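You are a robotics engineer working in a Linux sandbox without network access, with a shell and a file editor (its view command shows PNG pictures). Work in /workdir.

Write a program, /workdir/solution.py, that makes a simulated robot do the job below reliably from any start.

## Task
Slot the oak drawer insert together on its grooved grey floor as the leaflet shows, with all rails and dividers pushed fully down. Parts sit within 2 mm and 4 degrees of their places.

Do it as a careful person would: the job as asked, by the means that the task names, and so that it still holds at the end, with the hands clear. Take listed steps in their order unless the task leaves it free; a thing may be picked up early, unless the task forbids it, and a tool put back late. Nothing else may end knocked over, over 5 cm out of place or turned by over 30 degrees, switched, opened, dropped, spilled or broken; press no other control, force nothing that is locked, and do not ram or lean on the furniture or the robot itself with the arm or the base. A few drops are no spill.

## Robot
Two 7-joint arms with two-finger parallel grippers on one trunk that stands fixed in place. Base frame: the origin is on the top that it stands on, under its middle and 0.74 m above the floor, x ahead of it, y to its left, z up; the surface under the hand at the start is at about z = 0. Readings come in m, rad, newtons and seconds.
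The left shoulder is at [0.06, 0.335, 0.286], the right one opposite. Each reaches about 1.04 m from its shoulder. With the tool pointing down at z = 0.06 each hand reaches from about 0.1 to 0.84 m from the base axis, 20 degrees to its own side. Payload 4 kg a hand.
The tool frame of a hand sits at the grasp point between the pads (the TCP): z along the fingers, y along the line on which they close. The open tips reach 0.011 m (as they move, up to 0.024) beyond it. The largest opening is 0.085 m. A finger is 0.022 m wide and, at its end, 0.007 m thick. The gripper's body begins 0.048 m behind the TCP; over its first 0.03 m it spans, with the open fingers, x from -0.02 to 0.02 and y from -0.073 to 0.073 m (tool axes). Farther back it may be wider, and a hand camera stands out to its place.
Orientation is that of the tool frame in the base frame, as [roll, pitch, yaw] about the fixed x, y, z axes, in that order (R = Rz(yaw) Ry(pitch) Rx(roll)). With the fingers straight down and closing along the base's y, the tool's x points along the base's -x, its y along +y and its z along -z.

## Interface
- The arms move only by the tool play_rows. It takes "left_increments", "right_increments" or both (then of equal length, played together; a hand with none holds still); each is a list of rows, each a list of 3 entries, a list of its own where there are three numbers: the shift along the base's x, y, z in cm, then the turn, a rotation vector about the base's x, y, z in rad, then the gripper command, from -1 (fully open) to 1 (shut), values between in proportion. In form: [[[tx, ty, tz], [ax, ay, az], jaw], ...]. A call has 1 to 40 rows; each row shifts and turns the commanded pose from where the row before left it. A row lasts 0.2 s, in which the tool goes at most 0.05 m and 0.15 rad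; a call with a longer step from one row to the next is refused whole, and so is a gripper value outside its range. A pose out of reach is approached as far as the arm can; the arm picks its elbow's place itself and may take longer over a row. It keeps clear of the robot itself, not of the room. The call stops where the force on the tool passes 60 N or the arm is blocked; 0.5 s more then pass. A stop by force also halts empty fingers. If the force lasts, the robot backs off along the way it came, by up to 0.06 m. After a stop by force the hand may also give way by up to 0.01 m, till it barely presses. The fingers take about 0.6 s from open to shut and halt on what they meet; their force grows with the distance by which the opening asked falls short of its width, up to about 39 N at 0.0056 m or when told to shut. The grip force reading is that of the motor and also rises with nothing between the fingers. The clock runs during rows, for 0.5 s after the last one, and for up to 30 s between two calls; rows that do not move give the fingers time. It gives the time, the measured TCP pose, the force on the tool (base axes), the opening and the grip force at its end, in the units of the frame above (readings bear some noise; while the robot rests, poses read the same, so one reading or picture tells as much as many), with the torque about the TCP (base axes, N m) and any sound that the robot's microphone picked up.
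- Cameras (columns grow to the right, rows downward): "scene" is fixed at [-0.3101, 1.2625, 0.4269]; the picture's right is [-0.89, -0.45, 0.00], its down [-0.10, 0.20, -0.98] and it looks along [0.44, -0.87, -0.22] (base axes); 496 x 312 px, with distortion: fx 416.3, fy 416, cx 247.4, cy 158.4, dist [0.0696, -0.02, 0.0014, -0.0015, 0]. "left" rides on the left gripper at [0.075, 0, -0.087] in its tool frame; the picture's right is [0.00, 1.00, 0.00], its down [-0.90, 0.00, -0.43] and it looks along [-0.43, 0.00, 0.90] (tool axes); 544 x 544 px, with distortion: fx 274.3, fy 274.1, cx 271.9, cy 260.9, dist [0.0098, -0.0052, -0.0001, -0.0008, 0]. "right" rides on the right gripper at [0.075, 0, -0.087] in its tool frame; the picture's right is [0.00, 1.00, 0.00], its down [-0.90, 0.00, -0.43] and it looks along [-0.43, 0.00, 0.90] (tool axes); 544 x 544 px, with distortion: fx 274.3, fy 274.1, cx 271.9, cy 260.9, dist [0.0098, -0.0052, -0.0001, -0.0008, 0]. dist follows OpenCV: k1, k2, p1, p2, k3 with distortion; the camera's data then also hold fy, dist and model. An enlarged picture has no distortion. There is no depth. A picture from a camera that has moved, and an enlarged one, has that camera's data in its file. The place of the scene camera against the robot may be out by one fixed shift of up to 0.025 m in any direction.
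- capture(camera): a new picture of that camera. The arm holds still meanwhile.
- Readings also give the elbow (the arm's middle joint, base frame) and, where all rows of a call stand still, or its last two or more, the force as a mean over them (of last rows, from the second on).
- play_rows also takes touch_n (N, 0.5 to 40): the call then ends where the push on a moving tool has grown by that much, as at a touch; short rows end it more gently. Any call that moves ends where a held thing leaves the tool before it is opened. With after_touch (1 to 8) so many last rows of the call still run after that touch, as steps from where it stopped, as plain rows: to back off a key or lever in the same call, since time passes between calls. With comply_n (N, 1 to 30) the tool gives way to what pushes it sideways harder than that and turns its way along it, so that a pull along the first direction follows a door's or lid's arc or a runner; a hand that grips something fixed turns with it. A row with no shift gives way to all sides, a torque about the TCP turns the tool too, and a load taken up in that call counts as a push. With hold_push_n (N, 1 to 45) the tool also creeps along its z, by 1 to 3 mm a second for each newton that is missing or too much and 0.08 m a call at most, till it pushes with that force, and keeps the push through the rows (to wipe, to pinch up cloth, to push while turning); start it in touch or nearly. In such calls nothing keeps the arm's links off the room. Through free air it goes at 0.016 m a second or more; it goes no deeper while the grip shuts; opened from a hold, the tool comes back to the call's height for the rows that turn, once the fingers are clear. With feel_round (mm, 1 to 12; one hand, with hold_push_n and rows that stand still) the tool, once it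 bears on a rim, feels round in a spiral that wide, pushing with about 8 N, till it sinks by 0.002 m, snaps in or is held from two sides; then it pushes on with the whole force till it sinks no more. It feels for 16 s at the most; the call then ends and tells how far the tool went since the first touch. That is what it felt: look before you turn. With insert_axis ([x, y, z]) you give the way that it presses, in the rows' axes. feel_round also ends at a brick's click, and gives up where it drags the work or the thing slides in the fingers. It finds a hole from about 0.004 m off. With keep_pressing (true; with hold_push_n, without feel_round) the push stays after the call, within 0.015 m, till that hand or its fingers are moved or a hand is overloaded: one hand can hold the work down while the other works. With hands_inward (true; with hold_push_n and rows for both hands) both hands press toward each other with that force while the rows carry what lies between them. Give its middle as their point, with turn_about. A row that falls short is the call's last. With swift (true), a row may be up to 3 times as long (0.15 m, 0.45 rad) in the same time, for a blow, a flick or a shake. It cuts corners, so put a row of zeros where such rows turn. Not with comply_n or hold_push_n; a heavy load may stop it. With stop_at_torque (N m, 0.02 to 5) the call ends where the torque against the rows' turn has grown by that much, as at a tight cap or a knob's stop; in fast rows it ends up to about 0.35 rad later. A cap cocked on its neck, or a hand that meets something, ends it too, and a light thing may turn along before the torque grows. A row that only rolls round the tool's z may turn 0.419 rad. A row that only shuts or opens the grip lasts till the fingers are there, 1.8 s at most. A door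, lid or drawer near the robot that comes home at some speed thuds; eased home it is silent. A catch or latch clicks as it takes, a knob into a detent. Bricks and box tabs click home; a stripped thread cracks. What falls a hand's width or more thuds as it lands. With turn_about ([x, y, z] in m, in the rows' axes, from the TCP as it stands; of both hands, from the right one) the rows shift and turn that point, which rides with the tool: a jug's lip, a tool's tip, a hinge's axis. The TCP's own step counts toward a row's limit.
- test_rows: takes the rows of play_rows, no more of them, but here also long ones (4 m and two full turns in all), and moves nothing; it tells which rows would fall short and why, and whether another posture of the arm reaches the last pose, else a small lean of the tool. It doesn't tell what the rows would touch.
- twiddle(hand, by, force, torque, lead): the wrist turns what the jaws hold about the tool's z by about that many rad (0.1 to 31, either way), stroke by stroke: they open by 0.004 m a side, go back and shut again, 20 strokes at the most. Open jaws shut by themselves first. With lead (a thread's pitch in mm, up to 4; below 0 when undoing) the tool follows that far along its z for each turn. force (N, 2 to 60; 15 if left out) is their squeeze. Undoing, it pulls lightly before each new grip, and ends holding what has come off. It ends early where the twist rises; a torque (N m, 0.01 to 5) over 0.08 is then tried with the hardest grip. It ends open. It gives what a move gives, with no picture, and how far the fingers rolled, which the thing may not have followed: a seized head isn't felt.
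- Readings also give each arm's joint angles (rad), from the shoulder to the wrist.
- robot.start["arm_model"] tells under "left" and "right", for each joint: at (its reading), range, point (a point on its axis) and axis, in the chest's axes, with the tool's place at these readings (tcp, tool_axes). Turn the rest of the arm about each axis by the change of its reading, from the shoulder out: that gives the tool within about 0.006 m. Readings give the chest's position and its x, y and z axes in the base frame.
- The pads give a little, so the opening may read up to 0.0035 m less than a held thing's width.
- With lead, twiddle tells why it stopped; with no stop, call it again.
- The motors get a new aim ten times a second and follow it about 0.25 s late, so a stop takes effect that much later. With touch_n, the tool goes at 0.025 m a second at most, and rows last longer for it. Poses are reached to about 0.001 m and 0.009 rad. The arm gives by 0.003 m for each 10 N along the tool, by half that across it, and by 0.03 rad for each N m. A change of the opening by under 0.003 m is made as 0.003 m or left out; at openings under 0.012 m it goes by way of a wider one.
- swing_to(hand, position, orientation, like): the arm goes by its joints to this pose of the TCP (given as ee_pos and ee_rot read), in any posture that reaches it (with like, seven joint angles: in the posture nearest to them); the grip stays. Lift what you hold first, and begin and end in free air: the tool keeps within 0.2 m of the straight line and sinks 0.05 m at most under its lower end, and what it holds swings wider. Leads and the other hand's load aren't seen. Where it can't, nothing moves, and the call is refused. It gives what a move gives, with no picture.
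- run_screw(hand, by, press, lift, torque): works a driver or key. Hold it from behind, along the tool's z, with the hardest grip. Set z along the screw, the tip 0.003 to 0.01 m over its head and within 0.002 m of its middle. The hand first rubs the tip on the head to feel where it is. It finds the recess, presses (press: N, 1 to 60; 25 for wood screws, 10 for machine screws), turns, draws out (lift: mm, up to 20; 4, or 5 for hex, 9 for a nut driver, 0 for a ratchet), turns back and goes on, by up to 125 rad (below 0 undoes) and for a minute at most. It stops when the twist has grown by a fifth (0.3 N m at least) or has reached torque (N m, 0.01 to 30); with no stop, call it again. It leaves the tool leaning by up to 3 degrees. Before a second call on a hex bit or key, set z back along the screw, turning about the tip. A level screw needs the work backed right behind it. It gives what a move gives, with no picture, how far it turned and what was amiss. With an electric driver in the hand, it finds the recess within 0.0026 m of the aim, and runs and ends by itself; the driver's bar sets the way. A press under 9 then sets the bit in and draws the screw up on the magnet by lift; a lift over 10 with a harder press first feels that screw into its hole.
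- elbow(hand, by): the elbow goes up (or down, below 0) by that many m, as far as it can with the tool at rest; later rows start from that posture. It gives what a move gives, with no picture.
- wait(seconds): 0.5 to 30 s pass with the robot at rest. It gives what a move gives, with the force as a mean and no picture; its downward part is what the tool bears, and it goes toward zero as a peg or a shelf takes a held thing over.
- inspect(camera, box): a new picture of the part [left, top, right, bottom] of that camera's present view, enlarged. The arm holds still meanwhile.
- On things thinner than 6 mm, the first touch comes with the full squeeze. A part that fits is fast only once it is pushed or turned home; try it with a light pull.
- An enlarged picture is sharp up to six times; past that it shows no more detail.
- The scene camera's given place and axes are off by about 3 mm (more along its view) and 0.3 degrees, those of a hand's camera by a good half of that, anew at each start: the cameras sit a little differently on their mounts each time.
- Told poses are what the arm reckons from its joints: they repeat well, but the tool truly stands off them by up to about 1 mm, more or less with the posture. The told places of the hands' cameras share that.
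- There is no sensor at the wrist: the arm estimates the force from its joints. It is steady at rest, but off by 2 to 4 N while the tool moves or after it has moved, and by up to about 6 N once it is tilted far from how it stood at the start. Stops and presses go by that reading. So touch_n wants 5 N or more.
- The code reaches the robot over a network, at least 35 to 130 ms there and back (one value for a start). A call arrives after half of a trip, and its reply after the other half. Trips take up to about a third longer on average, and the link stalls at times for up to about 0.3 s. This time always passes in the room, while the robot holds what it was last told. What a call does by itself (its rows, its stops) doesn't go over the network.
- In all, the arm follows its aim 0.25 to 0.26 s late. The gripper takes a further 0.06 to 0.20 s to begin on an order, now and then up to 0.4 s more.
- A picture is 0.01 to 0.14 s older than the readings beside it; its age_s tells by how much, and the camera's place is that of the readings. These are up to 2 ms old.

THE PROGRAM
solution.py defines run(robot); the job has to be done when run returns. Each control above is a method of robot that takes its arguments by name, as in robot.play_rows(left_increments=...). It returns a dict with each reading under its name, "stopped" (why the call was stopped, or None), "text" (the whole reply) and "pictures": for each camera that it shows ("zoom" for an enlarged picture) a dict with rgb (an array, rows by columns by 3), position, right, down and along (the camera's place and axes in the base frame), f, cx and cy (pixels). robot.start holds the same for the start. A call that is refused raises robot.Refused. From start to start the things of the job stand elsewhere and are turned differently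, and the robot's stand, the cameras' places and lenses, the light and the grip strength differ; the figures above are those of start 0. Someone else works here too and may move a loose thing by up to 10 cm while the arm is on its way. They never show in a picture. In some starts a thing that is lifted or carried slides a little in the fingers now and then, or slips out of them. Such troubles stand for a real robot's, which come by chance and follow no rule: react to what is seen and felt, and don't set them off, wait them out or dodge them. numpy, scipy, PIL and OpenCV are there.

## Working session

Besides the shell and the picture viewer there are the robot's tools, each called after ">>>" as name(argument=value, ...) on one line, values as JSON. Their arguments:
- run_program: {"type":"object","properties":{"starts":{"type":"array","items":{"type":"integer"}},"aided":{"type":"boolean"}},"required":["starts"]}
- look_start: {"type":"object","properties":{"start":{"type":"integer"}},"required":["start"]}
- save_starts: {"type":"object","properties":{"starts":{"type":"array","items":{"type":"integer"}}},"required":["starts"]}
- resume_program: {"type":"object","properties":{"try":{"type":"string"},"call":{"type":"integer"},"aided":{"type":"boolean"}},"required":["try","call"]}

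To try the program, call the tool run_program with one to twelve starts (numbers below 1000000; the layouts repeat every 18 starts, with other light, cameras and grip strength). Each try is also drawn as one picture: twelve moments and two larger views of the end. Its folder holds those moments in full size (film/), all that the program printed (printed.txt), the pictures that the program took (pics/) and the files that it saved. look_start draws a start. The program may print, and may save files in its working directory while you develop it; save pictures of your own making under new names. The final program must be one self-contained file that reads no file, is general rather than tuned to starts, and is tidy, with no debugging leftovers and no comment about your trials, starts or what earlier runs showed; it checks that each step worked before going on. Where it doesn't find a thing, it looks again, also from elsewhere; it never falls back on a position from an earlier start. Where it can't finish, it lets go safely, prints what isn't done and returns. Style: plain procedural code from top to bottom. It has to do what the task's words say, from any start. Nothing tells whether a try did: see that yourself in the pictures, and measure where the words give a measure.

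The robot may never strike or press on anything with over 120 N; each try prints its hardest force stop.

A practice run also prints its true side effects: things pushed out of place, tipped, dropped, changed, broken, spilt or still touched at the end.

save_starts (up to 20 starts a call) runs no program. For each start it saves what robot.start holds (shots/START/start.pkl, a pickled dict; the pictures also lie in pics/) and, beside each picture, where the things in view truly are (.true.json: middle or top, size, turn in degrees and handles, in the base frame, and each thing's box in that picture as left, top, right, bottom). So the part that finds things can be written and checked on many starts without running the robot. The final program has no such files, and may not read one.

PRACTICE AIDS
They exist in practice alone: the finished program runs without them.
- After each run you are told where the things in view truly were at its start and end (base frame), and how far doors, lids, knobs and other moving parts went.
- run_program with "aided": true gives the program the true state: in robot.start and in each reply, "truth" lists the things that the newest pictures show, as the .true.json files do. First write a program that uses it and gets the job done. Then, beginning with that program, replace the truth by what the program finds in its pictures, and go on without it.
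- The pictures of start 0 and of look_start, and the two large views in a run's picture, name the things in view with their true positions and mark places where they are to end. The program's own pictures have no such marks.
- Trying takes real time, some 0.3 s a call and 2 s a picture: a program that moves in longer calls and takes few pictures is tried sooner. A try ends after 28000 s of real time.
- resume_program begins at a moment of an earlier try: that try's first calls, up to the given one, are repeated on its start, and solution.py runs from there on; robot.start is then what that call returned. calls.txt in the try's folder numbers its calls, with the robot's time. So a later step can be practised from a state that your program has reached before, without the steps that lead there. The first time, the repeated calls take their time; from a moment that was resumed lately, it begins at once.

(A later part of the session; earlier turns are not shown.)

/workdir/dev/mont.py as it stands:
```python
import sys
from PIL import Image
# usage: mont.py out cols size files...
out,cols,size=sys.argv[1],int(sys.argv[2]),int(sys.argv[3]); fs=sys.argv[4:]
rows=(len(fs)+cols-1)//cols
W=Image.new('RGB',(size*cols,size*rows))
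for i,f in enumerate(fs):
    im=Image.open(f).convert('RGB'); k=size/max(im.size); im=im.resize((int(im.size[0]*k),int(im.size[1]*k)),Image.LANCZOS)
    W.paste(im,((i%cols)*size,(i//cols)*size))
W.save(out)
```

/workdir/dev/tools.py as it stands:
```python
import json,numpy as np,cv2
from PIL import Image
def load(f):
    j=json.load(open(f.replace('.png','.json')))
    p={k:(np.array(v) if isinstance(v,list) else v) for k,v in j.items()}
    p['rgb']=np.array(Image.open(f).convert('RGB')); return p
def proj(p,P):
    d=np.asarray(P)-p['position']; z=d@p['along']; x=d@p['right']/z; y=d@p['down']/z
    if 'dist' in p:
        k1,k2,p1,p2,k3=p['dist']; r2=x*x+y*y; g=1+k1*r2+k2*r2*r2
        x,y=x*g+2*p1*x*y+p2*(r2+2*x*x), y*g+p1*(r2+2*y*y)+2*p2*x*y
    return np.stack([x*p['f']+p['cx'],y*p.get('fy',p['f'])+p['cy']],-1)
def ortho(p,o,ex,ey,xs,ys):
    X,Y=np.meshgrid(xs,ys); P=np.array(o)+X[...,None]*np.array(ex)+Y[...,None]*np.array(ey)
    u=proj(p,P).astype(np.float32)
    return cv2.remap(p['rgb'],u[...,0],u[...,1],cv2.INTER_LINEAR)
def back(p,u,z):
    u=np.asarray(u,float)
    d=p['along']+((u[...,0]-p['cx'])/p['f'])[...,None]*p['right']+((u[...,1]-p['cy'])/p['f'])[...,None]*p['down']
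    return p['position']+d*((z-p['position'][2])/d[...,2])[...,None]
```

>>> run_program(starts=[0,1,2,4,7,8,10,13,17], aided=true)

```text
start 0: the program ran to its end; ended at 52 s after 30 calls; force stops 0; side effects: none; picture: runs/007_start0/film.png
truly, at the start (base frame, m): grooved insert floor middle [0.344, 0.068, 0.006], turned -91.0 degrees; cross rail middle [0.42, -0.19, 0.034], turned 0.0 degrees; cross rail middle [0.42, -0.24, 0.034], turned 0.0 degrees; cross rail middle [0.42, -0.29, 0.034], turned 0.0 degrees; long rail middle [0.392, 0.478, 0.032], turned -1.0 degrees; long rail middle [0.39, 0.428, 0.032], turned -1.0 degrees; long rail middle [0.389, 0.378, 0.032], turned -1.0 degrees; long rail middle [0.388, 0.328, 0.032], turned -1.0 degrees; short dark divider middle [0.077, -0.086, 0.023], turned -114.0 degrees; short dark divider middle [0.114, -0.184, 0.023], turned -179.0 degrees; short dark divider middle [0.22, -0.299, 0.032], turned 140.0 degrees; short dark divider middle [0.241, -0.404, 0.006], turned 133.0 degrees; drawer insert leaflet middle [0.575, 0.065, 0.133], turned -90.0 degrees; small carcass door middle [0.729, -0.111, 0.191], turned to 0.0 degrees (shut 0.0, open 100.0); cross rail board middle [0.375, -0.265, 0.009], turned -90.0 degrees; front left foot stem middle [0.79, 0.04, 0.402], slid to -0.0 (shut 0.0, open 0.01)
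truly, at the end (base frame, m): grooved insert floor middle [0.344, 0.068, 0.006], turned -91.0 degrees; cross rail middle [0.42, -0.19, 0.034], turned 0.0 degrees; cross rail middle [0.42, -0.24, 0.034], turned 0.0 degrees; cross rail middle [0.42, -0.29, 0.034], turned 0.0 degrees; long rail middle [0.392, 0.478, 0.032], turned -1.0 degrees; long rail middle [0.39, 0.428, 0.032], turned -1.0 degrees; long rail middle [0.389, 0.378, 0.032], turned -1.0 degrees; long rail middle [0.388, 0.328, 0.032], turned -1.0 degrees; short dark divider middle [0.077, -0.086, 0.023], turned -114.0 degrees; short dark divider middle [0.114, -0.184, 0.023], turned -179.0 degrees; short dark divider middle [0.22, -0.299, 0.032], turned 140.0 degrees; short dark divider middle [0.241, -0.404, 0.006], turned 133.0 degrees; drawer insert leaflet middle [0.575, 0.065, 0.133], turned -90.0 degrees; cross rail board middle [0.375, -0.265, 0.009], turned -90.0 degrees; small carcass door middle [0.729, -0.111, 0.191], turned to 0.0 degrees (shut 0.0, open 100.0); front left foot stem middle [0.79, 0.04, 0.402], slid to -0.0 (shut 0.0, open 0.01)
truly, parts that move: small carcass door turns from 0 (shut) to 100 (open) degrees: 0 at the start, 0 to 0 on the way, 0 at the end; front left foot stem slides from 0 (shut) to 10 (open) mm: -0 at the start, -0 to -0 on the way, -0 at the end; front left foot turns from 0 (shut) to 720 (open) degrees: -0 at the start, -0 to -0 on the way, -0 at the end

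start 1: the program ran to its end; ended at 51 s after 30 calls; force stops 0; side effects: none; picture: runs/007_start1/film.png
truly, at the start (base frame, m): grooved insert floor middle [0.293, 0.058, 0.006], turned -152.0 degrees; cross rail middle [0.472, -0.216, 0.034], turned 5.0 degrees; cross rail middle [0.477, -0.266, 0.034], turned 5.0 degrees; cross rail middle [0.481, -0.316, 0.034], turned 5.0 degrees; long rail middle [0.438, 0.522, 0.023], turned 0.0 degrees; long rail middle [0.493, 0.449, 0.032], turned -6.0 degrees; long rail middle [0.425, 0.37, 0.032], turned 0.0 degrees; long rail middle [0.425, 0.32, 0.032], turned 0.0 degrees; short dark divider middle [0.11, -0.171, 0.023], turned 24.0 degrees; short dark divider middle [0.309, -0.106, 0.023], turned 177.0 degrees; short dark divider middle [0.458, -0.147, 0.023], turned 173.0 degrees; short dark divider middle [0.481, -0.384, 0.032], turned -65.0 degrees; drawer insert leaflet middle [0.637, 0.06, 0.133], turned -90.0 degrees; long rail board middle [0.425, 0.395, 0.009], turned -90.0 degrees; cross rail board middle [0.434, -0.295, 0.009], turned -85.0 degrees; small carcass door middle [0.779, -0.111, 0.191], turned to 0.0 degrees (shut 0.0, open 100.0)
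truly, at the end (base frame, m): grooved insert floor middle [0.293, 0.058, 0.006], turned -152.0 degrees; cross rail middle [0.472, -0.216, 0.034], turned 5.0 degrees; cross rail middle [0.477, -0.266, 0.034], turned 5.0 degrees; cross rail middle [0.481, -0.316, 0.034], turned 5.0 degrees; long rail middle [0.438, 0.522, 0.023], turned 0.0 degrees; long rail middle [0.493, 0.449, 0.032], turned -6.0 degrees; long rail middle [0.425, 0.37, 0.032], turned 0.0 degrees; long rail middle [0.425, 0.32, 0.032], turned 0.0 degrees; short dark divider middle [0.11, -0.171, 0.023], turned 24.0 degrees; short dark divider middle [0.309, -0.106, 0.023], turned 177.0 degrees; short dark divider middle [0.458, -0.147, 0.023], turned 173.0 degrees; short dark divider middle [0.481, -0.384, 0.032], turned -65.0 degrees; drawer insert leaflet middle [0.637, 0.06, 0.133], turned -90.0 degrees; cross rail board middle [0.434, -0.295, 0.009], turned -85.0 degrees; small carcass door middle [0.779, -0.111, 0.191], turned to 0.0 degrees (shut 0.0, open 100.0)
truly, parts that move: small carcass door turns from 0 (shut) to 100 (open) degrees: 0 at the start, 0 to 0 on the way, 0 at the end; front right foot stem slides from 0 (shut) to 10 (open) mm: -0 at the start, -0 to -0 on the way, -0 at the end; front right foot turns from 0 (shut) to 720 (open) degrees: -0 at the start, -0 to -0 on the way, -0 at the end

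start 2: the program ran to its end; ended at 53 s after 30 calls; force stops 0; side effects: none; picture: runs/007_start2/film.png
truly, at the start (base frame, m): grooved insert floor middle [0.328, 0.167, 0.006], turned -10.0 degrees; cross rail middle [0.46, -0.144, 0.034], turned -1.0 degrees; cross rail middle [0.459, -0.194, 0.034], turned -1.0 degrees; cross rail middle [0.458, -0.244, 0.034], turned -1.0 degrees; long rail middle [0.392, 0.603, 0.011], turned 167.0 degrees; long rail middle [0.366, 0.488, 0.032], turned -5.0 degrees; long rail middle [0.365, 0.33, 0.023], turned 180.0 degrees; long rail middle [0.357, 0.389, 0.032], turned -5.0 degrees; short dark divider middle [0.23, -0.011, 0.023], turned 150.0 degrees; short dark divider middle [0.298, -0.192, 0.032], turned -1.0 degrees; short dark divider middle [0.502, -0.284, 0.032], turned -18.0 degrees; short dark divider middle [0.446, -0.355, 0.006], turned 37.0 degrees; cross rail board middle [0.414, -0.218, 0.009], turned -91.0 degrees; drawer insert leaflet middle [0.625, 0.115, 0.133], turned -90.0 degrees; small carcass door middle [0.779, -0.061, 0.191], turned to 0.0 degrees (shut 0.0, open 100.0); long rail board middle [0.364, 0.463, 0.009], turned -95.0 degrees
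truly, at the end (base frame, m): grooved insert floor middle [0.328, 0.167, 0.006], turned -10.0 degrees; cross rail middle [0.46, -0.144, 0.034], turned -1.0 degrees; cross rail middle [0.459, -0.194, 0.034], turned -1.0 degrees; cross rail middle [0.458, -0.244, 0.034], turned -1.0 degrees; long rail middle [0.392, 0.603, 0.011], turned 167.0 degrees; long rail middle [0.366, 0.488, 0.032], turned -5.0 degrees; long rail middle [0.365, 0.33, 0.023], turned 180.0 degrees; long rail middle [0.357, 0.389, 0.032], turned -5.0 degrees; short dark divider middle [0.23, -0.011, 0.023], turned 150.0 degrees; short dark divider middle [0.298, -0.192, 0.032], turned -1.0 degrees; short dark divider middle [0.446, -0.355, 0.006], turned 37.0 degrees; cross rail board middle [0.414, -0.218, 0.009], turned -91.0 degrees; drawer insert leaflet middle [0.625, 0.115, 0.133], turned -90.0 degrees; small carcass door middle [0.779, -0.061, 0.191], turned to 0.0 degrees (shut 0.0, open 100.0)
truly, parts that move: small carcass door turns from 0 (shut) to 100 (open) degrees: 0 at the start, 0 to 0 on the way, 0 at the end; front right foot stem slides from 0 (shut) to 10 (open) mm: -0 at the start, -0 to -0 on the way, -0 at the end; front right foot turns from 0 (shut) to 720 (open) degrees: -0 at the start, -0 to -0 on the way, -0 at the end

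start 4: the program ran to its end; ended at 52 s after 30 calls; force stops 0; side effects: none; picture: runs/007_start4/film.png
truly, at the start (base frame, m): grooved insert floor middle [0.351, 0.12, 0.006], turned -92.0 degrees; cross rail middle [0.465, -0.176, 0.034], turned 1.0 degrees; cross rail middle [0.466, -0.226, 0.034], turned 1.0 degrees; cross rail middle [0.467, -0.276, 0.034], turned 1.0 degrees; long rail middle [0.449, 0.571, 0.023], turned 4.0 degrees; long rail middle [0.473, 0.511, 0.032], turned 164.0 degrees; long rail middle [0.425, 0.42, 0.032], turned 0.0 degrees; long rail middle [0.425, 0.37, 0.032], turned 0.0 degrees; short dark divider middle [0.28, -0.059, 0.023], turned -5.0 degrees; short dark divider middle [0.378, -0.314, 0.032], turned -162.0 degrees; short dark divider middle [0.234, -0.325, 0.006], turned 72.0 degrees; drawer insert leaflet middle [0.628, 0.088, 0.133], turned -92.0 degrees; long rail board middle [0.425, 0.445, 0.009], turned -90.0 degrees; small carcass door middle [0.779, -0.061, 0.191], turned to 0.0 degrees (shut 0.0, open 100.0); cross rail board middle [0.421, -0.252, 0.009], turned -89.0 degrees; front left foot stem middle [0.84, 0.09, 0.402], slid to -0.0 (shut 0.0, open 0.01)
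truly, at the end (base frame, m): grooved insert floor middle [0.351, 0.12, 0.006], turned -92.0 degrees; cross rail middle [0.465, -0.176, 0.034], turned 1.0 degrees; cross rail middle [0.466, -0.226, 0.034], turned 1.0 degrees; cross rail middle [0.467, -0.276, 0.034], turned 1.0 degrees; long rail middle [0.449, 0.571, 0.023], turned 4.0 degrees; long rail middle [0.473, 0.511, 0.032], turned 164.0 degrees; long rail middle [0.425, 0.42, 0.032], turned 0.0 degrees; long rail middle [0.425, 0.37, 0.032], turned 0.0 degrees; short dark divider middle [0.28, -0.059, 0.023], turned -5.0 degrees; short dark divider middle [0.378, -0.314, 0.032], turned -162.0 degrees; short dark divider middle [0.234, -0.325, 0.006], turned 72.0 degrees; drawer insert leaflet middle [0.628, 0.088, 0.133], turned -92.0 degrees; cross rail board middle [0.421, -0.252, 0.009], turned -89.0 degrees; small carcass door middle [0.779, -0.061, 0.191], turned to 0.0 degrees (shut 0.0, open 100.0)
truly, parts that move: small carcass door turns from 0 (shut) to 100 (open) degrees: 0 at the start, 0 to 0 on the way, 0 at the end; front left foot stem slides from 0 (shut) to 10 (open) mm: -0 at the start, -0 to -0 on the way, -0 at the end; front left foot turns from 0 (shut) to 720 (open) degrees: -0 at the start, -0 to -0 on the way, -0 at the end; front right foot stem slides from 0 (shut) to 10 (open) mm: -0 at the start, -0 to -0 on the way, -0 at the end; front right foot turns from 0 (shut) to 720 (open) degrees: -0 at the start, -0 to -0 on the way, -0 at the end

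start 7: the program ran to its end; ended at 52 s after 30 calls; force stops 0; side effects: none; picture: runs/007_start7/film.png
truly, at the start (base frame, m): grooved insert floor middle [0.325, 0.063, 0.006], turned -93.0 degrees; cross rail middle [0.464, -0.229, 0.034], turned -6.0 degrees; cross rail middle [0.459, -0.278, 0.034], turned -6.0 degrees; cross rail middle [0.454, -0.328, 0.034], turned -6.0 degrees; long rail middle [0.296, 0.542, 0.015], turned 161.0 degrees; long rail middle [0.348, 0.429, 0.032], turned 2.0 degrees; long rail middle [0.349, 0.379, 0.032], turned 2.0 degrees; long rail middle [0.351, 0.329, 0.032], turned 2.0 degrees; short dark divider middle [0.25, -0.209, 0.029], turned 166.0 degrees; short dark divider middle [0.115, -0.048, 0.023], turned -153.0 degrees; short dark divider middle [0.248, -0.374, 0.032], turned -108.0 degrees; short dark divider middle [0.427, -0.387, 0.032], turned -106.0 degrees; drawer insert leaflet middle [0.575, 0.065, 0.133], turned -90.0 degrees; small carcass door middle [0.729, -0.111, 0.191], turned to 0.0 degrees (shut 0.0, open 100.0); cross rail board middle [0.411, -0.299, 0.009], turned -96.0 degrees; long rail board middle [0.348, 0.404, 0.009], turned -88.0 degrees
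truly, at the end (base frame, m): grooved insert floor middle [0.325, 0.063, 0.006], turned -93.0 degrees; cross rail middle [0.464, -0.229, 0.034], turned -6.0 degrees; cross rail middle [0.459, -0.278, 0.034], turned -6.0 degrees; cross rail middle [0.454, -0.328, 0.034], turned -6.0 degrees; long rail middle [0.296, 0.542, 0.015], turned 161.0 degrees; long rail middle [0.348, 0.429, 0.032], turned 2.0 degrees; long rail middle [0.349, 0.379, 0.032], turned 2.0 degrees; long rail middle [0.351, 0.329, 0.032], turned 2.0 degrees; short dark divider middle [0.25, -0.209, 0.029], turned 166.0 degrees; short dark divider middle [0.115, -0.048, 0.023], turned -153.0 degrees; short dark divider middle [0.248, -0.374, 0.032], turned -108.0 degrees; short dark divider middle [0.427, -0.387, 0.032], turned -106.0 degrees; drawer insert leaflet middle [0.575, 0.065, 0.133], turned -90.0 degrees; small carcass door middle [0.729, -0.111, 0.191], turned to 0.0 degrees (shut 0.0, open 100.0); cross rail board middle [0.411, -0.299, 0.009], turned -96.0 degrees; front left foot middle [0.79, 0.04, 0.422], turned to -0.0 degrees (shut 0.0, open 720.0)
truly, parts that move: small carcass door turns from 0 (shut) to 100 (open) degrees: 0 at the start, 0 to 0 on the way, 0 at the end; front left foot turns from 0 (shut) to 720 (open) degrees: -0 at the start, -0 to -0 on the way, -0 at the end; front right foot turns from 0 (shut) to 720 (open) degrees: -0 at the start, -0 to -0 on the way, -0 at the end

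start 8: the program ran to its end; ended at 50 s after 30 calls; force stops 0; side effects: none; picture: runs/007_start8/film.png
truly, at the start (base frame, m): grooved insert floor middle [0.385, 0.015, 0.006], turned -89.0 degrees; cross rail middle [0.518, -0.279, 0.034], turned -10.0 degrees; cross rail middle [0.51, -0.328, 0.034], turned -10.0 degrees; cross rail middle [0.501, -0.378, 0.034], turned -10.0 degrees; long rail middle [0.323, 0.496, 0.012], turned -156.0 degrees; long rail middle [0.409, 0.377, 0.032], turned 1.0 degrees; long rail middle [0.41, 0.327, 0.032], turned 1.0 degrees; long rail middle [0.3, 0.219, 0.023], turned 169.0 degrees; short dark divider middle [0.282, -0.165, 0.023], turned 160.0 degrees; short dark divider middle [0.317, -0.3, 0.032], turned 45.0 degrees; short dark divider middle [0.574, -0.419, 0.032], turned 174.0 degrees; short dark divider middle [0.483, -0.442, 0.032], turned 76.0 degrees; drawer insert leaflet middle [0.625, 0.015, 0.133], turned -90.0 degrees; cross rail board middle [0.461, -0.345, 0.009], turned -100.0 degrees; small carcass door middle [0.779, -0.161, 0.191], turned to 0.0 degrees (shut 0.0, open 100.0); front right foot stem middle [0.84, -0.31, 0.402], slid to -0.0 (shut 0.0, open 0.01)
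truly, at the end (base frame, m): grooved insert floor middle [0.385, 0.015, 0.006], turned -89.0 degrees; cross rail middle [0.518, -0.279, 0.034], turned -10.0 degrees; cross rail middle [0.51, -0.328, 0.034], turned -10.0 degrees; cross rail middle [0.501, -0.378, 0.034], turned -10.0 degrees; long rail middle [0.323, 0.496, 0.012], turned -156.0 degrees; long rail middle [0.409, 0.377, 0.032], turned 1.0 degrees; long rail middle [0.41, 0.327, 0.032], turned 1.0 degrees; long rail middle [0.3, 0.219, 0.023], turned 169.0 degrees; short dark divider middle [0.317, -0.3, 0.032], turned 45.0 degrees; short dark divider middle [0.483, -0.442, 0.032], turned 76.0 degrees; drawer insert leaflet middle [0.625, 0.015, 0.133], turned -90.0 degrees; cross rail board middle [0.461, -0.345, 0.009], turned -100.0 degrees; small carcass door middle [0.779, -0.161, 0.191], turned to 0.0 degrees (shut 0.0, open 100.0)
truly, parts that move: small carcass door turns from 0 (shut) to 100 (open) degrees: 0 at the start, 0 to 0 on the way, 0 at the end; front right foot stem slides from 0 (shut) to 10 (open) mm: -0 at the start, -0 to -0 on the way, -0 at the end; front right foot turns from 0 (shut) to 720 (open) degrees: -0 at the start, -0 to -0 on the way, -0 at the end

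start 10: the program ran to its end; ended at 53 s after 30 calls; force stops 0; side effects: none; picture: runs/007_start10/film.png
truly, at the start (base frame, m): grooved insert floor middle [0.274, 0.025, 0.006], turned -35.0 degrees; cross rail middle [0.47, -0.24, 0.034], turned 0.0 degrees; cross rail middle [0.47, -0.29, 0.034], turned 0.0 degrees; cross rail middle [0.47, -0.34, 0.034], turned 0.0 degrees; long rail middle [0.425, 0.42, 0.032], turned 0.0 degrees; long rail middle [0.425, 0.37, 0.032], turned 0.0 degrees; long rail middle [0.425, 0.32, 0.032], turned 0.0 degrees; long rail middle [0.474, 0.345, 0.032], turned -180.0 degrees; short dark divider middle [0.291, -0.194, 0.023], turned 176.0 degrees; short dark divider middle [0.171, -0.139, 0.023], turned 122.0 degrees; short dark divider middle [0.384, -0.444, 0.027], turned 110.0 degrees; short dark divider middle [0.527, -0.377, 0.032], turned -179.0 degrees; drawer insert leaflet middle [0.625, 0.015, 0.133], turned -90.0 degrees; cross rail board middle [0.425, -0.315, 0.009], turned -90.0 degrees; small carcass door middle [0.779, -0.161, 0.191], turned to 0.0 degrees (shut 0.0, open 100.0); long rail board middle [0.425, 0.345, 0.009], turned -90.0 degrees
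truly, at the end (base frame, m): grooved insert floor middle [0.274, 0.025, 0.006], turned -35.0 degrees; cross rail middle [0.47, -0.24, 0.034], turned 0.0 degrees; cross rail middle [0.47, -0.29, 0.034], turned 0.0 degrees; cross rail middle [0.47, -0.34, 0.034], turned 0.0 degrees; long rail middle [0.425, 0.42, 0.032], turned 0.0 degrees; long rail middle [0.425, 0.37, 0.032], turned 0.0 degrees; long rail middle [0.425, 0.32, 0.032], turned 0.0 degrees; long rail middle [0.474, 0.345, 0.032], turned -180.0 degrees; short dark divider middle [0.291, -0.194, 0.023], turned 176.0 degrees; short dark divider middle [0.171, -0.139, 0.023], turned 122.0 degrees; short dark divider middle [0.384, -0.444, 0.027], turned 110.0 degrees; short dark divider middle [0.527, -0.377, 0.032], turned -179.0 degrees; drawer insert leaflet middle [0.625, 0.015, 0.133], turned -90.0 degrees; cross rail board middle [0.425, -0.315, 0.009], turned -90.0 degrees; small carcass door middle [0.779, -0.161, 0.191], turned to 0.0 degrees (shut 0.0, open 100.0)
truly, parts that move: small carcass door turns from 0 (shut) to 100 (open) degrees: 0 at the start, 0 to 0 on the way, 0 at the end; front right foot stem slides from 0 (shut) to 10 (open) mm: -0 at the start, -0 to -0 on the way, -0 at the end; front right foot turns from 0 (shut) to 720 (open) degrees: -0 at the start, -0 to -0 on the way, -0 at the end

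start 13: the program ran to its end; ended at 51 s after 30 calls; force stops 0; side effects: none; picture: runs/007_start13/film.png
truly, at the start (base frame, m): grooved insert floor middle [0.293, 0.068, 0.006], turned -96.0 degrees; cross rail middle [0.445, -0.203, 0.034], turned 1.0 degrees; cross rail middle [0.446, -0.253, 0.034], turned 1.0 degrees; cross rail middle [0.447, -0.303, 0.034], turned 1.0 degrees; long rail middle [0.434, 0.497, 0.032], turned -176.0 degrees; long rail middle [0.375, 0.42, 0.032], turned 0.0 degrees; long rail middle [0.375, 0.37, 0.032], turned 0.0 degrees; long rail middle [0.375, 0.32, 0.032], turned 0.0 degrees; short dark divider middle [0.27, -0.155, 0.027], turned -102.0 degrees; short dark divider middle [0.084, -0.132, 0.023], turned -148.0 degrees; short dark divider middle [0.331, -0.42, 0.006], turned -149.0 degrees; short dark divider middle [0.424, -0.377, 0.032], turned -143.0 degrees; drawer insert leaflet middle [0.558, 0.061, 0.133], turned -92.0 degrees; cross rail board middle [0.402, -0.279, 0.009], turned -89.0 degrees; small carcass door middle [0.729, -0.111, 0.191], turned to 0.0 degrees (shut 0.0, open 100.0); long rail board middle [0.375, 0.395, 0.009], turned -90.0 degrees
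truly, at the end (base frame, m): grooved insert floor middle [0.293, 0.068, 0.006], turned -96.0 degrees; cross rail middle [0.445, -0.203, 0.034], turned 1.0 degrees; cross rail middle [0.446, -0.253, 0.034], turned 1.0 degrees; cross rail middle [0.447, -0.303, 0.034], turned 1.0 degrees; long rail middle [0.434, 0.497, 0.032], turned -176.0 degrees; long rail middle [0.375, 0.42, 0.032], turned 0.0 degrees; long rail middle [0.375, 0.37, 0.032], turned 0.0 degrees; long rail middle [0.375, 0.32, 0.032], turned 0.0 degrees; short dark divider middle [0.27, -0.155, 0.027], turned -102.0 degrees; short dark divider middle [0.084, -0.132, 0.023], turned -148.0 degrees; short dark divider middle [0.331, -0.42, 0.006], turned -149.0 degrees; short dark divider middle [0.424, -0.377, 0.032], turned -143.0 degrees; drawer insert leaflet middle [0.558, 0.061, 0.133], turned -92.0 degrees; cross rail board middle [0.402, -0.279, 0.009], turned -89.0 degrees; small carcass door middle [0.729, -0.111, 0.191], turned to 0.0 degrees (shut 0.0, open 100.0); front left foot middle [0.79, 0.04, 0.422], turned to -0.0 degrees (shut 0.0, open 720.0)
truly, parts that move: small carcass door turns from 0 (shut) to 100 (open) degrees: 0 at the start, 0 to 0 on the way, 0 at the end; front left foot turns from 0 (shut) to 720 (open) degrees: -0 at the start, -0 to -0 on the way, -0 at the end; front right foot turns from 0 (shut) to 720 (open) degrees: -0 at the start, -0 to -0 on the way, -0 at the end

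start 17: the program ran to its end; ended at 52 s after 30 calls; force stops 0; side effects: none; picture: runs/007_start17/film.png
truly, at the start (base frame, m): grooved insert floor middle [0.253, 0.118, 0.006], turned -167.0 degrees; cross rail middle [0.424, -0.202, 0.034], turned 2.0 degrees; cross rail middle [0.426, -0.252, 0.034], turned 2.0 degrees; cross rail middle [0.428, -0.302, 0.034], turned 2.0 degrees; long rail middle [0.408, 0.52, 0.03], turned -150.0 degrees; long rail middle [0.375, 0.42, 0.032], turned 0.0 degrees; long rail middle [0.45, 0.391, 0.032], turned 0.0 degrees; long rail middle [0.375, 0.32, 0.032], turned 0.0 degrees; short dark divider middle [0.225, -0.234, 0.032], turned -153.0 degrees; short dark divider middle [0.203, -0.089, 0.023], turned 24.0 degrees; short dark divider middle [0.482, -0.378, 0.032], turned 172.0 degrees; short dark divider middle [0.296, -0.364, 0.032], turned -118.0 degrees; small carcass door middle [0.729, -0.111, 0.191], turned to 0.0 degrees (shut 0.0, open 100.0); drawer insert leaflet middle [0.575, 0.065, 0.133], turned -90.0 degrees; cross rail board middle [0.382, -0.278, 0.009], turned -88.0 degrees; long rail board middle [0.375, 0.395, 0.009], turned -90.0 degrees
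truly, at the end (base frame, m): grooved insert floor middle [0.253, 0.118, 0.006], turned -167.0 degrees; cross rail middle [0.424, -0.202, 0.034], turned 2.0 degrees; cross rail middle [0.426, -0.252, 0.034], turned 2.0 degrees; cross rail middle [0.428, -0.302, 0.034], turned 2.0 degrees; long rail middle [0.408, 0.52, 0.03], turned -150.0 degrees; long rail middle [0.375, 0.42, 0.032], turned 0.0 degrees; long rail middle [0.45, 0.391, 0.032], turned 0.0 degrees; long rail middle [0.375, 0.32, 0.032], turned 0.0 degrees; short dark divider middle [0.225, -0.234, 0.032], turned -153.0 degrees; short dark divider middle [0.203, -0.089, 0.023], turned 24.0 degrees; short dark divider middle [0.482, -0.378, 0.032], turned 172.0 degrees; short dark divider middle [0.296, -0.364, 0.032], turned -118.0 degrees; drawer insert leaflet middle [0.575, 0.065, 0.133], turned -90.0 degrees; cross rail board middle [0.382, -0.278, 0.009], turned -88.0 degrees; small carcass door middle [0.729, -0.111, 0.191], turned to 0.0 degrees (shut 0.0, open 100.0); front left foot stem middle [0.79, 0.04, 0.402], slid to -0.0 (shut 0.0, open 0.01)
truly, parts that move: small carcass door turns from 0 (shut) to 100 (open) degrees: 0 at the start, 0 to 0 on the way, 0 at the end; front left foot stem slides from 0 (shut) to 10 (open) mm: -0 at the start, -0 to -0 on the way, -0 at the end
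```

```bash
cd /workdir; ls runs; cat runs/*_start17/log.txt; python3 dev/mont.py /tmp/a.png 4 400 $(ls runs/*_start17/pics/*zoom.png | head -12)
```

```text
002_start0
003_start14
004_start10
005_start0
006_start0
007_start0
007_start1
007_start10
007_start13
007_start17
007_start2
007_start4
007_start7
007_start8
left 7.4 [0.62] [-0.63  0.05 -0.72 -0.02  0.08  0.   -0.1 ] [0.0009 0.0058] None
right 12.1 [0.21] [-0.08  0.01 -0.15 -0.01  0.06 -0.01 -0.06] [0.0003 0.0074] None
right 14.0 [0.24] [ 0.01 -0.    0.02  0.01 -0.01 -0.    0.01] [0.0004 0.0059] None
right 16.8 [0.44] [-0.24 -0.   -0.19 -0.01 -0.03 -0.01  0.06] [0.0009 0.0066] None
right 20.1 [0.28] [ 1.28 -0.22  0.65  0.02  0.21 -0.13 -0.7 ] [0.0008 0.0121] None
right 23.2 [0.23] [ 0.28  0.01  0.43  0.01 -0.11  0.04  0.13] [0.0015 0.0055] None
right 26.7 [0.66] [ 0.09  0.    0.07 -0.    0.02  0.   -0.02] [0.0016 0.0051] None
right 30.2 [0.62] [ 0.71  0.01  0.79  0.02 -0.07  0.    0.09] [0.0009 0.0029] None
left 33.4 [0.5] [-1.32 -0.2  -0.51 -0.01 -0.43  0.27  0.83] [0.0003 0.006 ] None
left 37.2 [0.2] [-0.59  0.16 -0.99 -0.02  0.27  0.12 -0.34] [0.0011 0.0073] None
left 39.9 [0.45] [-0.59 -0.03 -0.15 -0.   -0.21 -0.08  0.46] [0.0009 0.0132] None
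left 42.5 [0.46] [ 0.85 -0.04  0.78  0.01  0.06 -0.03 -0.09] [0.0013 0.0064] None
left 45.1 [0.25] [ 0.27  0.01  0.43  0.01 -0.13  0.02  0.13] [0.0017 0.0065] None
left 47.9 [0.62] [ 0.27 -0.01  0.24  0.01  0.02 -0.   -0.03] [0.0005 0.0099] None
left 51.8 [0.66] [-0.35  0.03 -0.4  -0.02  0.1   0.04 -0.1 ] [0.0003 0.0095] None
```

```bash
cd /workdir
cat > /tmp/t.py <<'E'
import sys,pickle,glob; sys.path.insert(0,'/workdir/dev')
from tools import *
ims=[]
for s in range(18):
    d=pickle.load(open(f'shots/{s}/start.pkl','rb'))
    L=[t for t in json.load(open(f'shots/{s}/pics/000_scene.true.json'))['things'] if 'leaflet' in t['name']][0]
    a=np.radians(L['yaw']); ex=np.array([np.cos(a),np.sin(a),0]); n=np.array([-np.sin(a),np.cos(a),0])
    o=np.array([*L['centre'][:2],0.003])-n*0.0935; up=n*np.sin(0.5)+np.array([0,0,1])*np.cos(0.5)
    f=glob.glob(f'runs/007_start{s}/survey.pkl')
    p=pickle.load(open(f[0],'rb'))['shots'][-1]['pictures']['zoom'] if f else d['pictures']['right']
    ims.append(ortho(p,o,ex,up,np.arange(0.085,0.225,0.0006),np.arange(0.13,0.01,-0.0006)))
Image.fromarray(np.vstack([np.hstack(ims[i*6:i*6+6]) for i in range(3)])).save('/tmp/b.png')
E
python3 /tmp/t.py
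```

```text
(no output)
```

View /tmp/b.png

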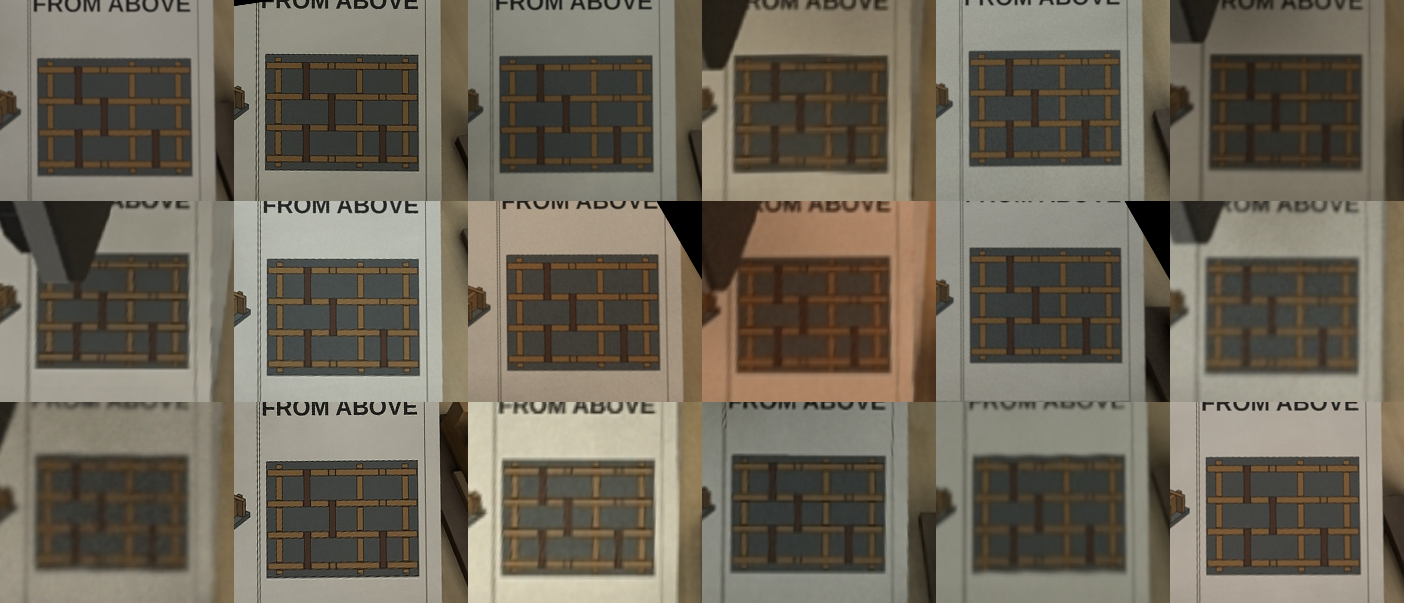

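View /tmp/a.png

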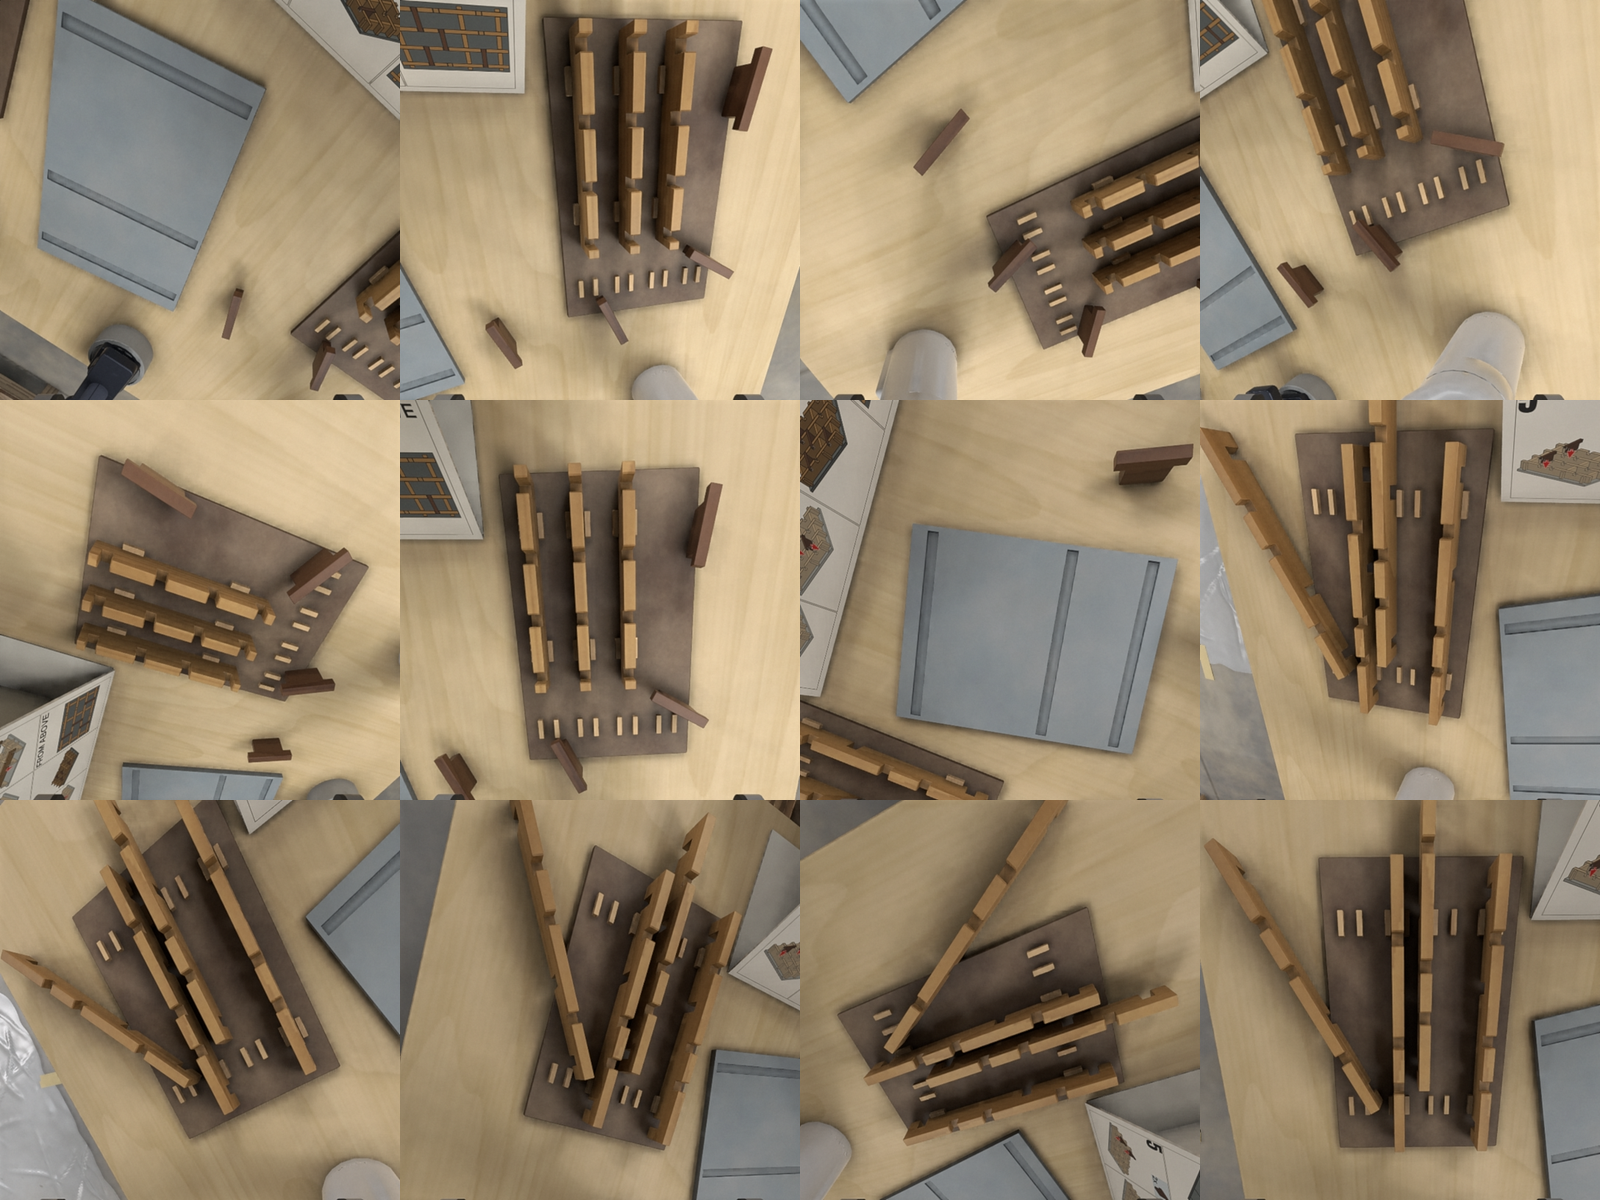

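```bash
cd /workdir
cat > /tmp/t.py <<'E'
import sys,pickle,glob; sys.path.insert(0,'/workdir/dev')
from tools import *
def grid(im,xs,ys,step):
    im=im.copy()
    for a,ax in ((xs,1),(ys,0)):
        for v in np.arange(np.ceil(min(a)/step),max(a)/step):
            c=np.argmin(abs(a-v*step)); k=2 if v%5==0 else 6
            if ax: im[::k,c]=(255,0,0) if v else (0,255,0)
            else: im[c,::k]=(255,0,0) if v else (0,255,0)
    return im
def sh(p): p=dict(p); p['cx']-=.5;p['cy']-=.5; return p
def fr(deg): a=np.radians(deg); return [np.cos(a),np.sin(a),0],[-np.sin(a),np.cos(a),0]
ims=[]
p=sh(load('runs/003_start14/pics/011_zoom.png')); xs=np.arange(-0.04,0.04,0.00016); ys=np.arange(0.03,-0.03,-0.00016)
ims.append(grid(ortho(p,[0.181,-0.298,0.012],*fr(-58),xs,ys),xs,ys,0.002))
S=pickle.load(open('runs/007_start17/survey.pkl','rb'))['shots']
xs=np.arange(-0.175,0.175,0.0007); ys=np.arange(0.1313,-0.1312,-0.0007)
ims.append(grid(ortho(sh(S[5]['pictures']['zoom']),[0.382,-0.278,0.017],*fr(2),xs,ys),xs,ys,0.01))
ims.append(grid(ortho(sh(S[11]['pictures']['zoom']),[0.375,0.395,0.017],*fr(0),xs,ys),xs,ys,0.01))
ims.append(grid(ortho(sh(S[0]['pictures']['zoom']),[0.05,0.0,0.0],*fr(0),xs,ys),xs,ys,0.01))
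ims.append(grid(ortho(sh(S[4]['pictures']['zoom']),[0.575,-0.145,0.0],*fr(0),xs,ys),xs,ys,0.01))
p=sh(pickle.load(open('shots/4/start.pkl','rb'))['pictures']['scene'])
xs=np.arange(-0.3,0.95,0.0025); ys=np.arange(0.8,-0.14,-0.0025)
ims.append(grid(ortho(p,[0,0,0],[1,0,0],[0,0,1],xs,ys),xs,ys,0.1))
ims=[cv2.resize(i,(500,375)) for i in ims]
Image.fromarray(np.vstack([np.hstack(ims[:3]),np.hstack(ims[3:])])).save('/tmp/b.png')
E
python3 /tmp/t.py
```

```text
(no output)
```

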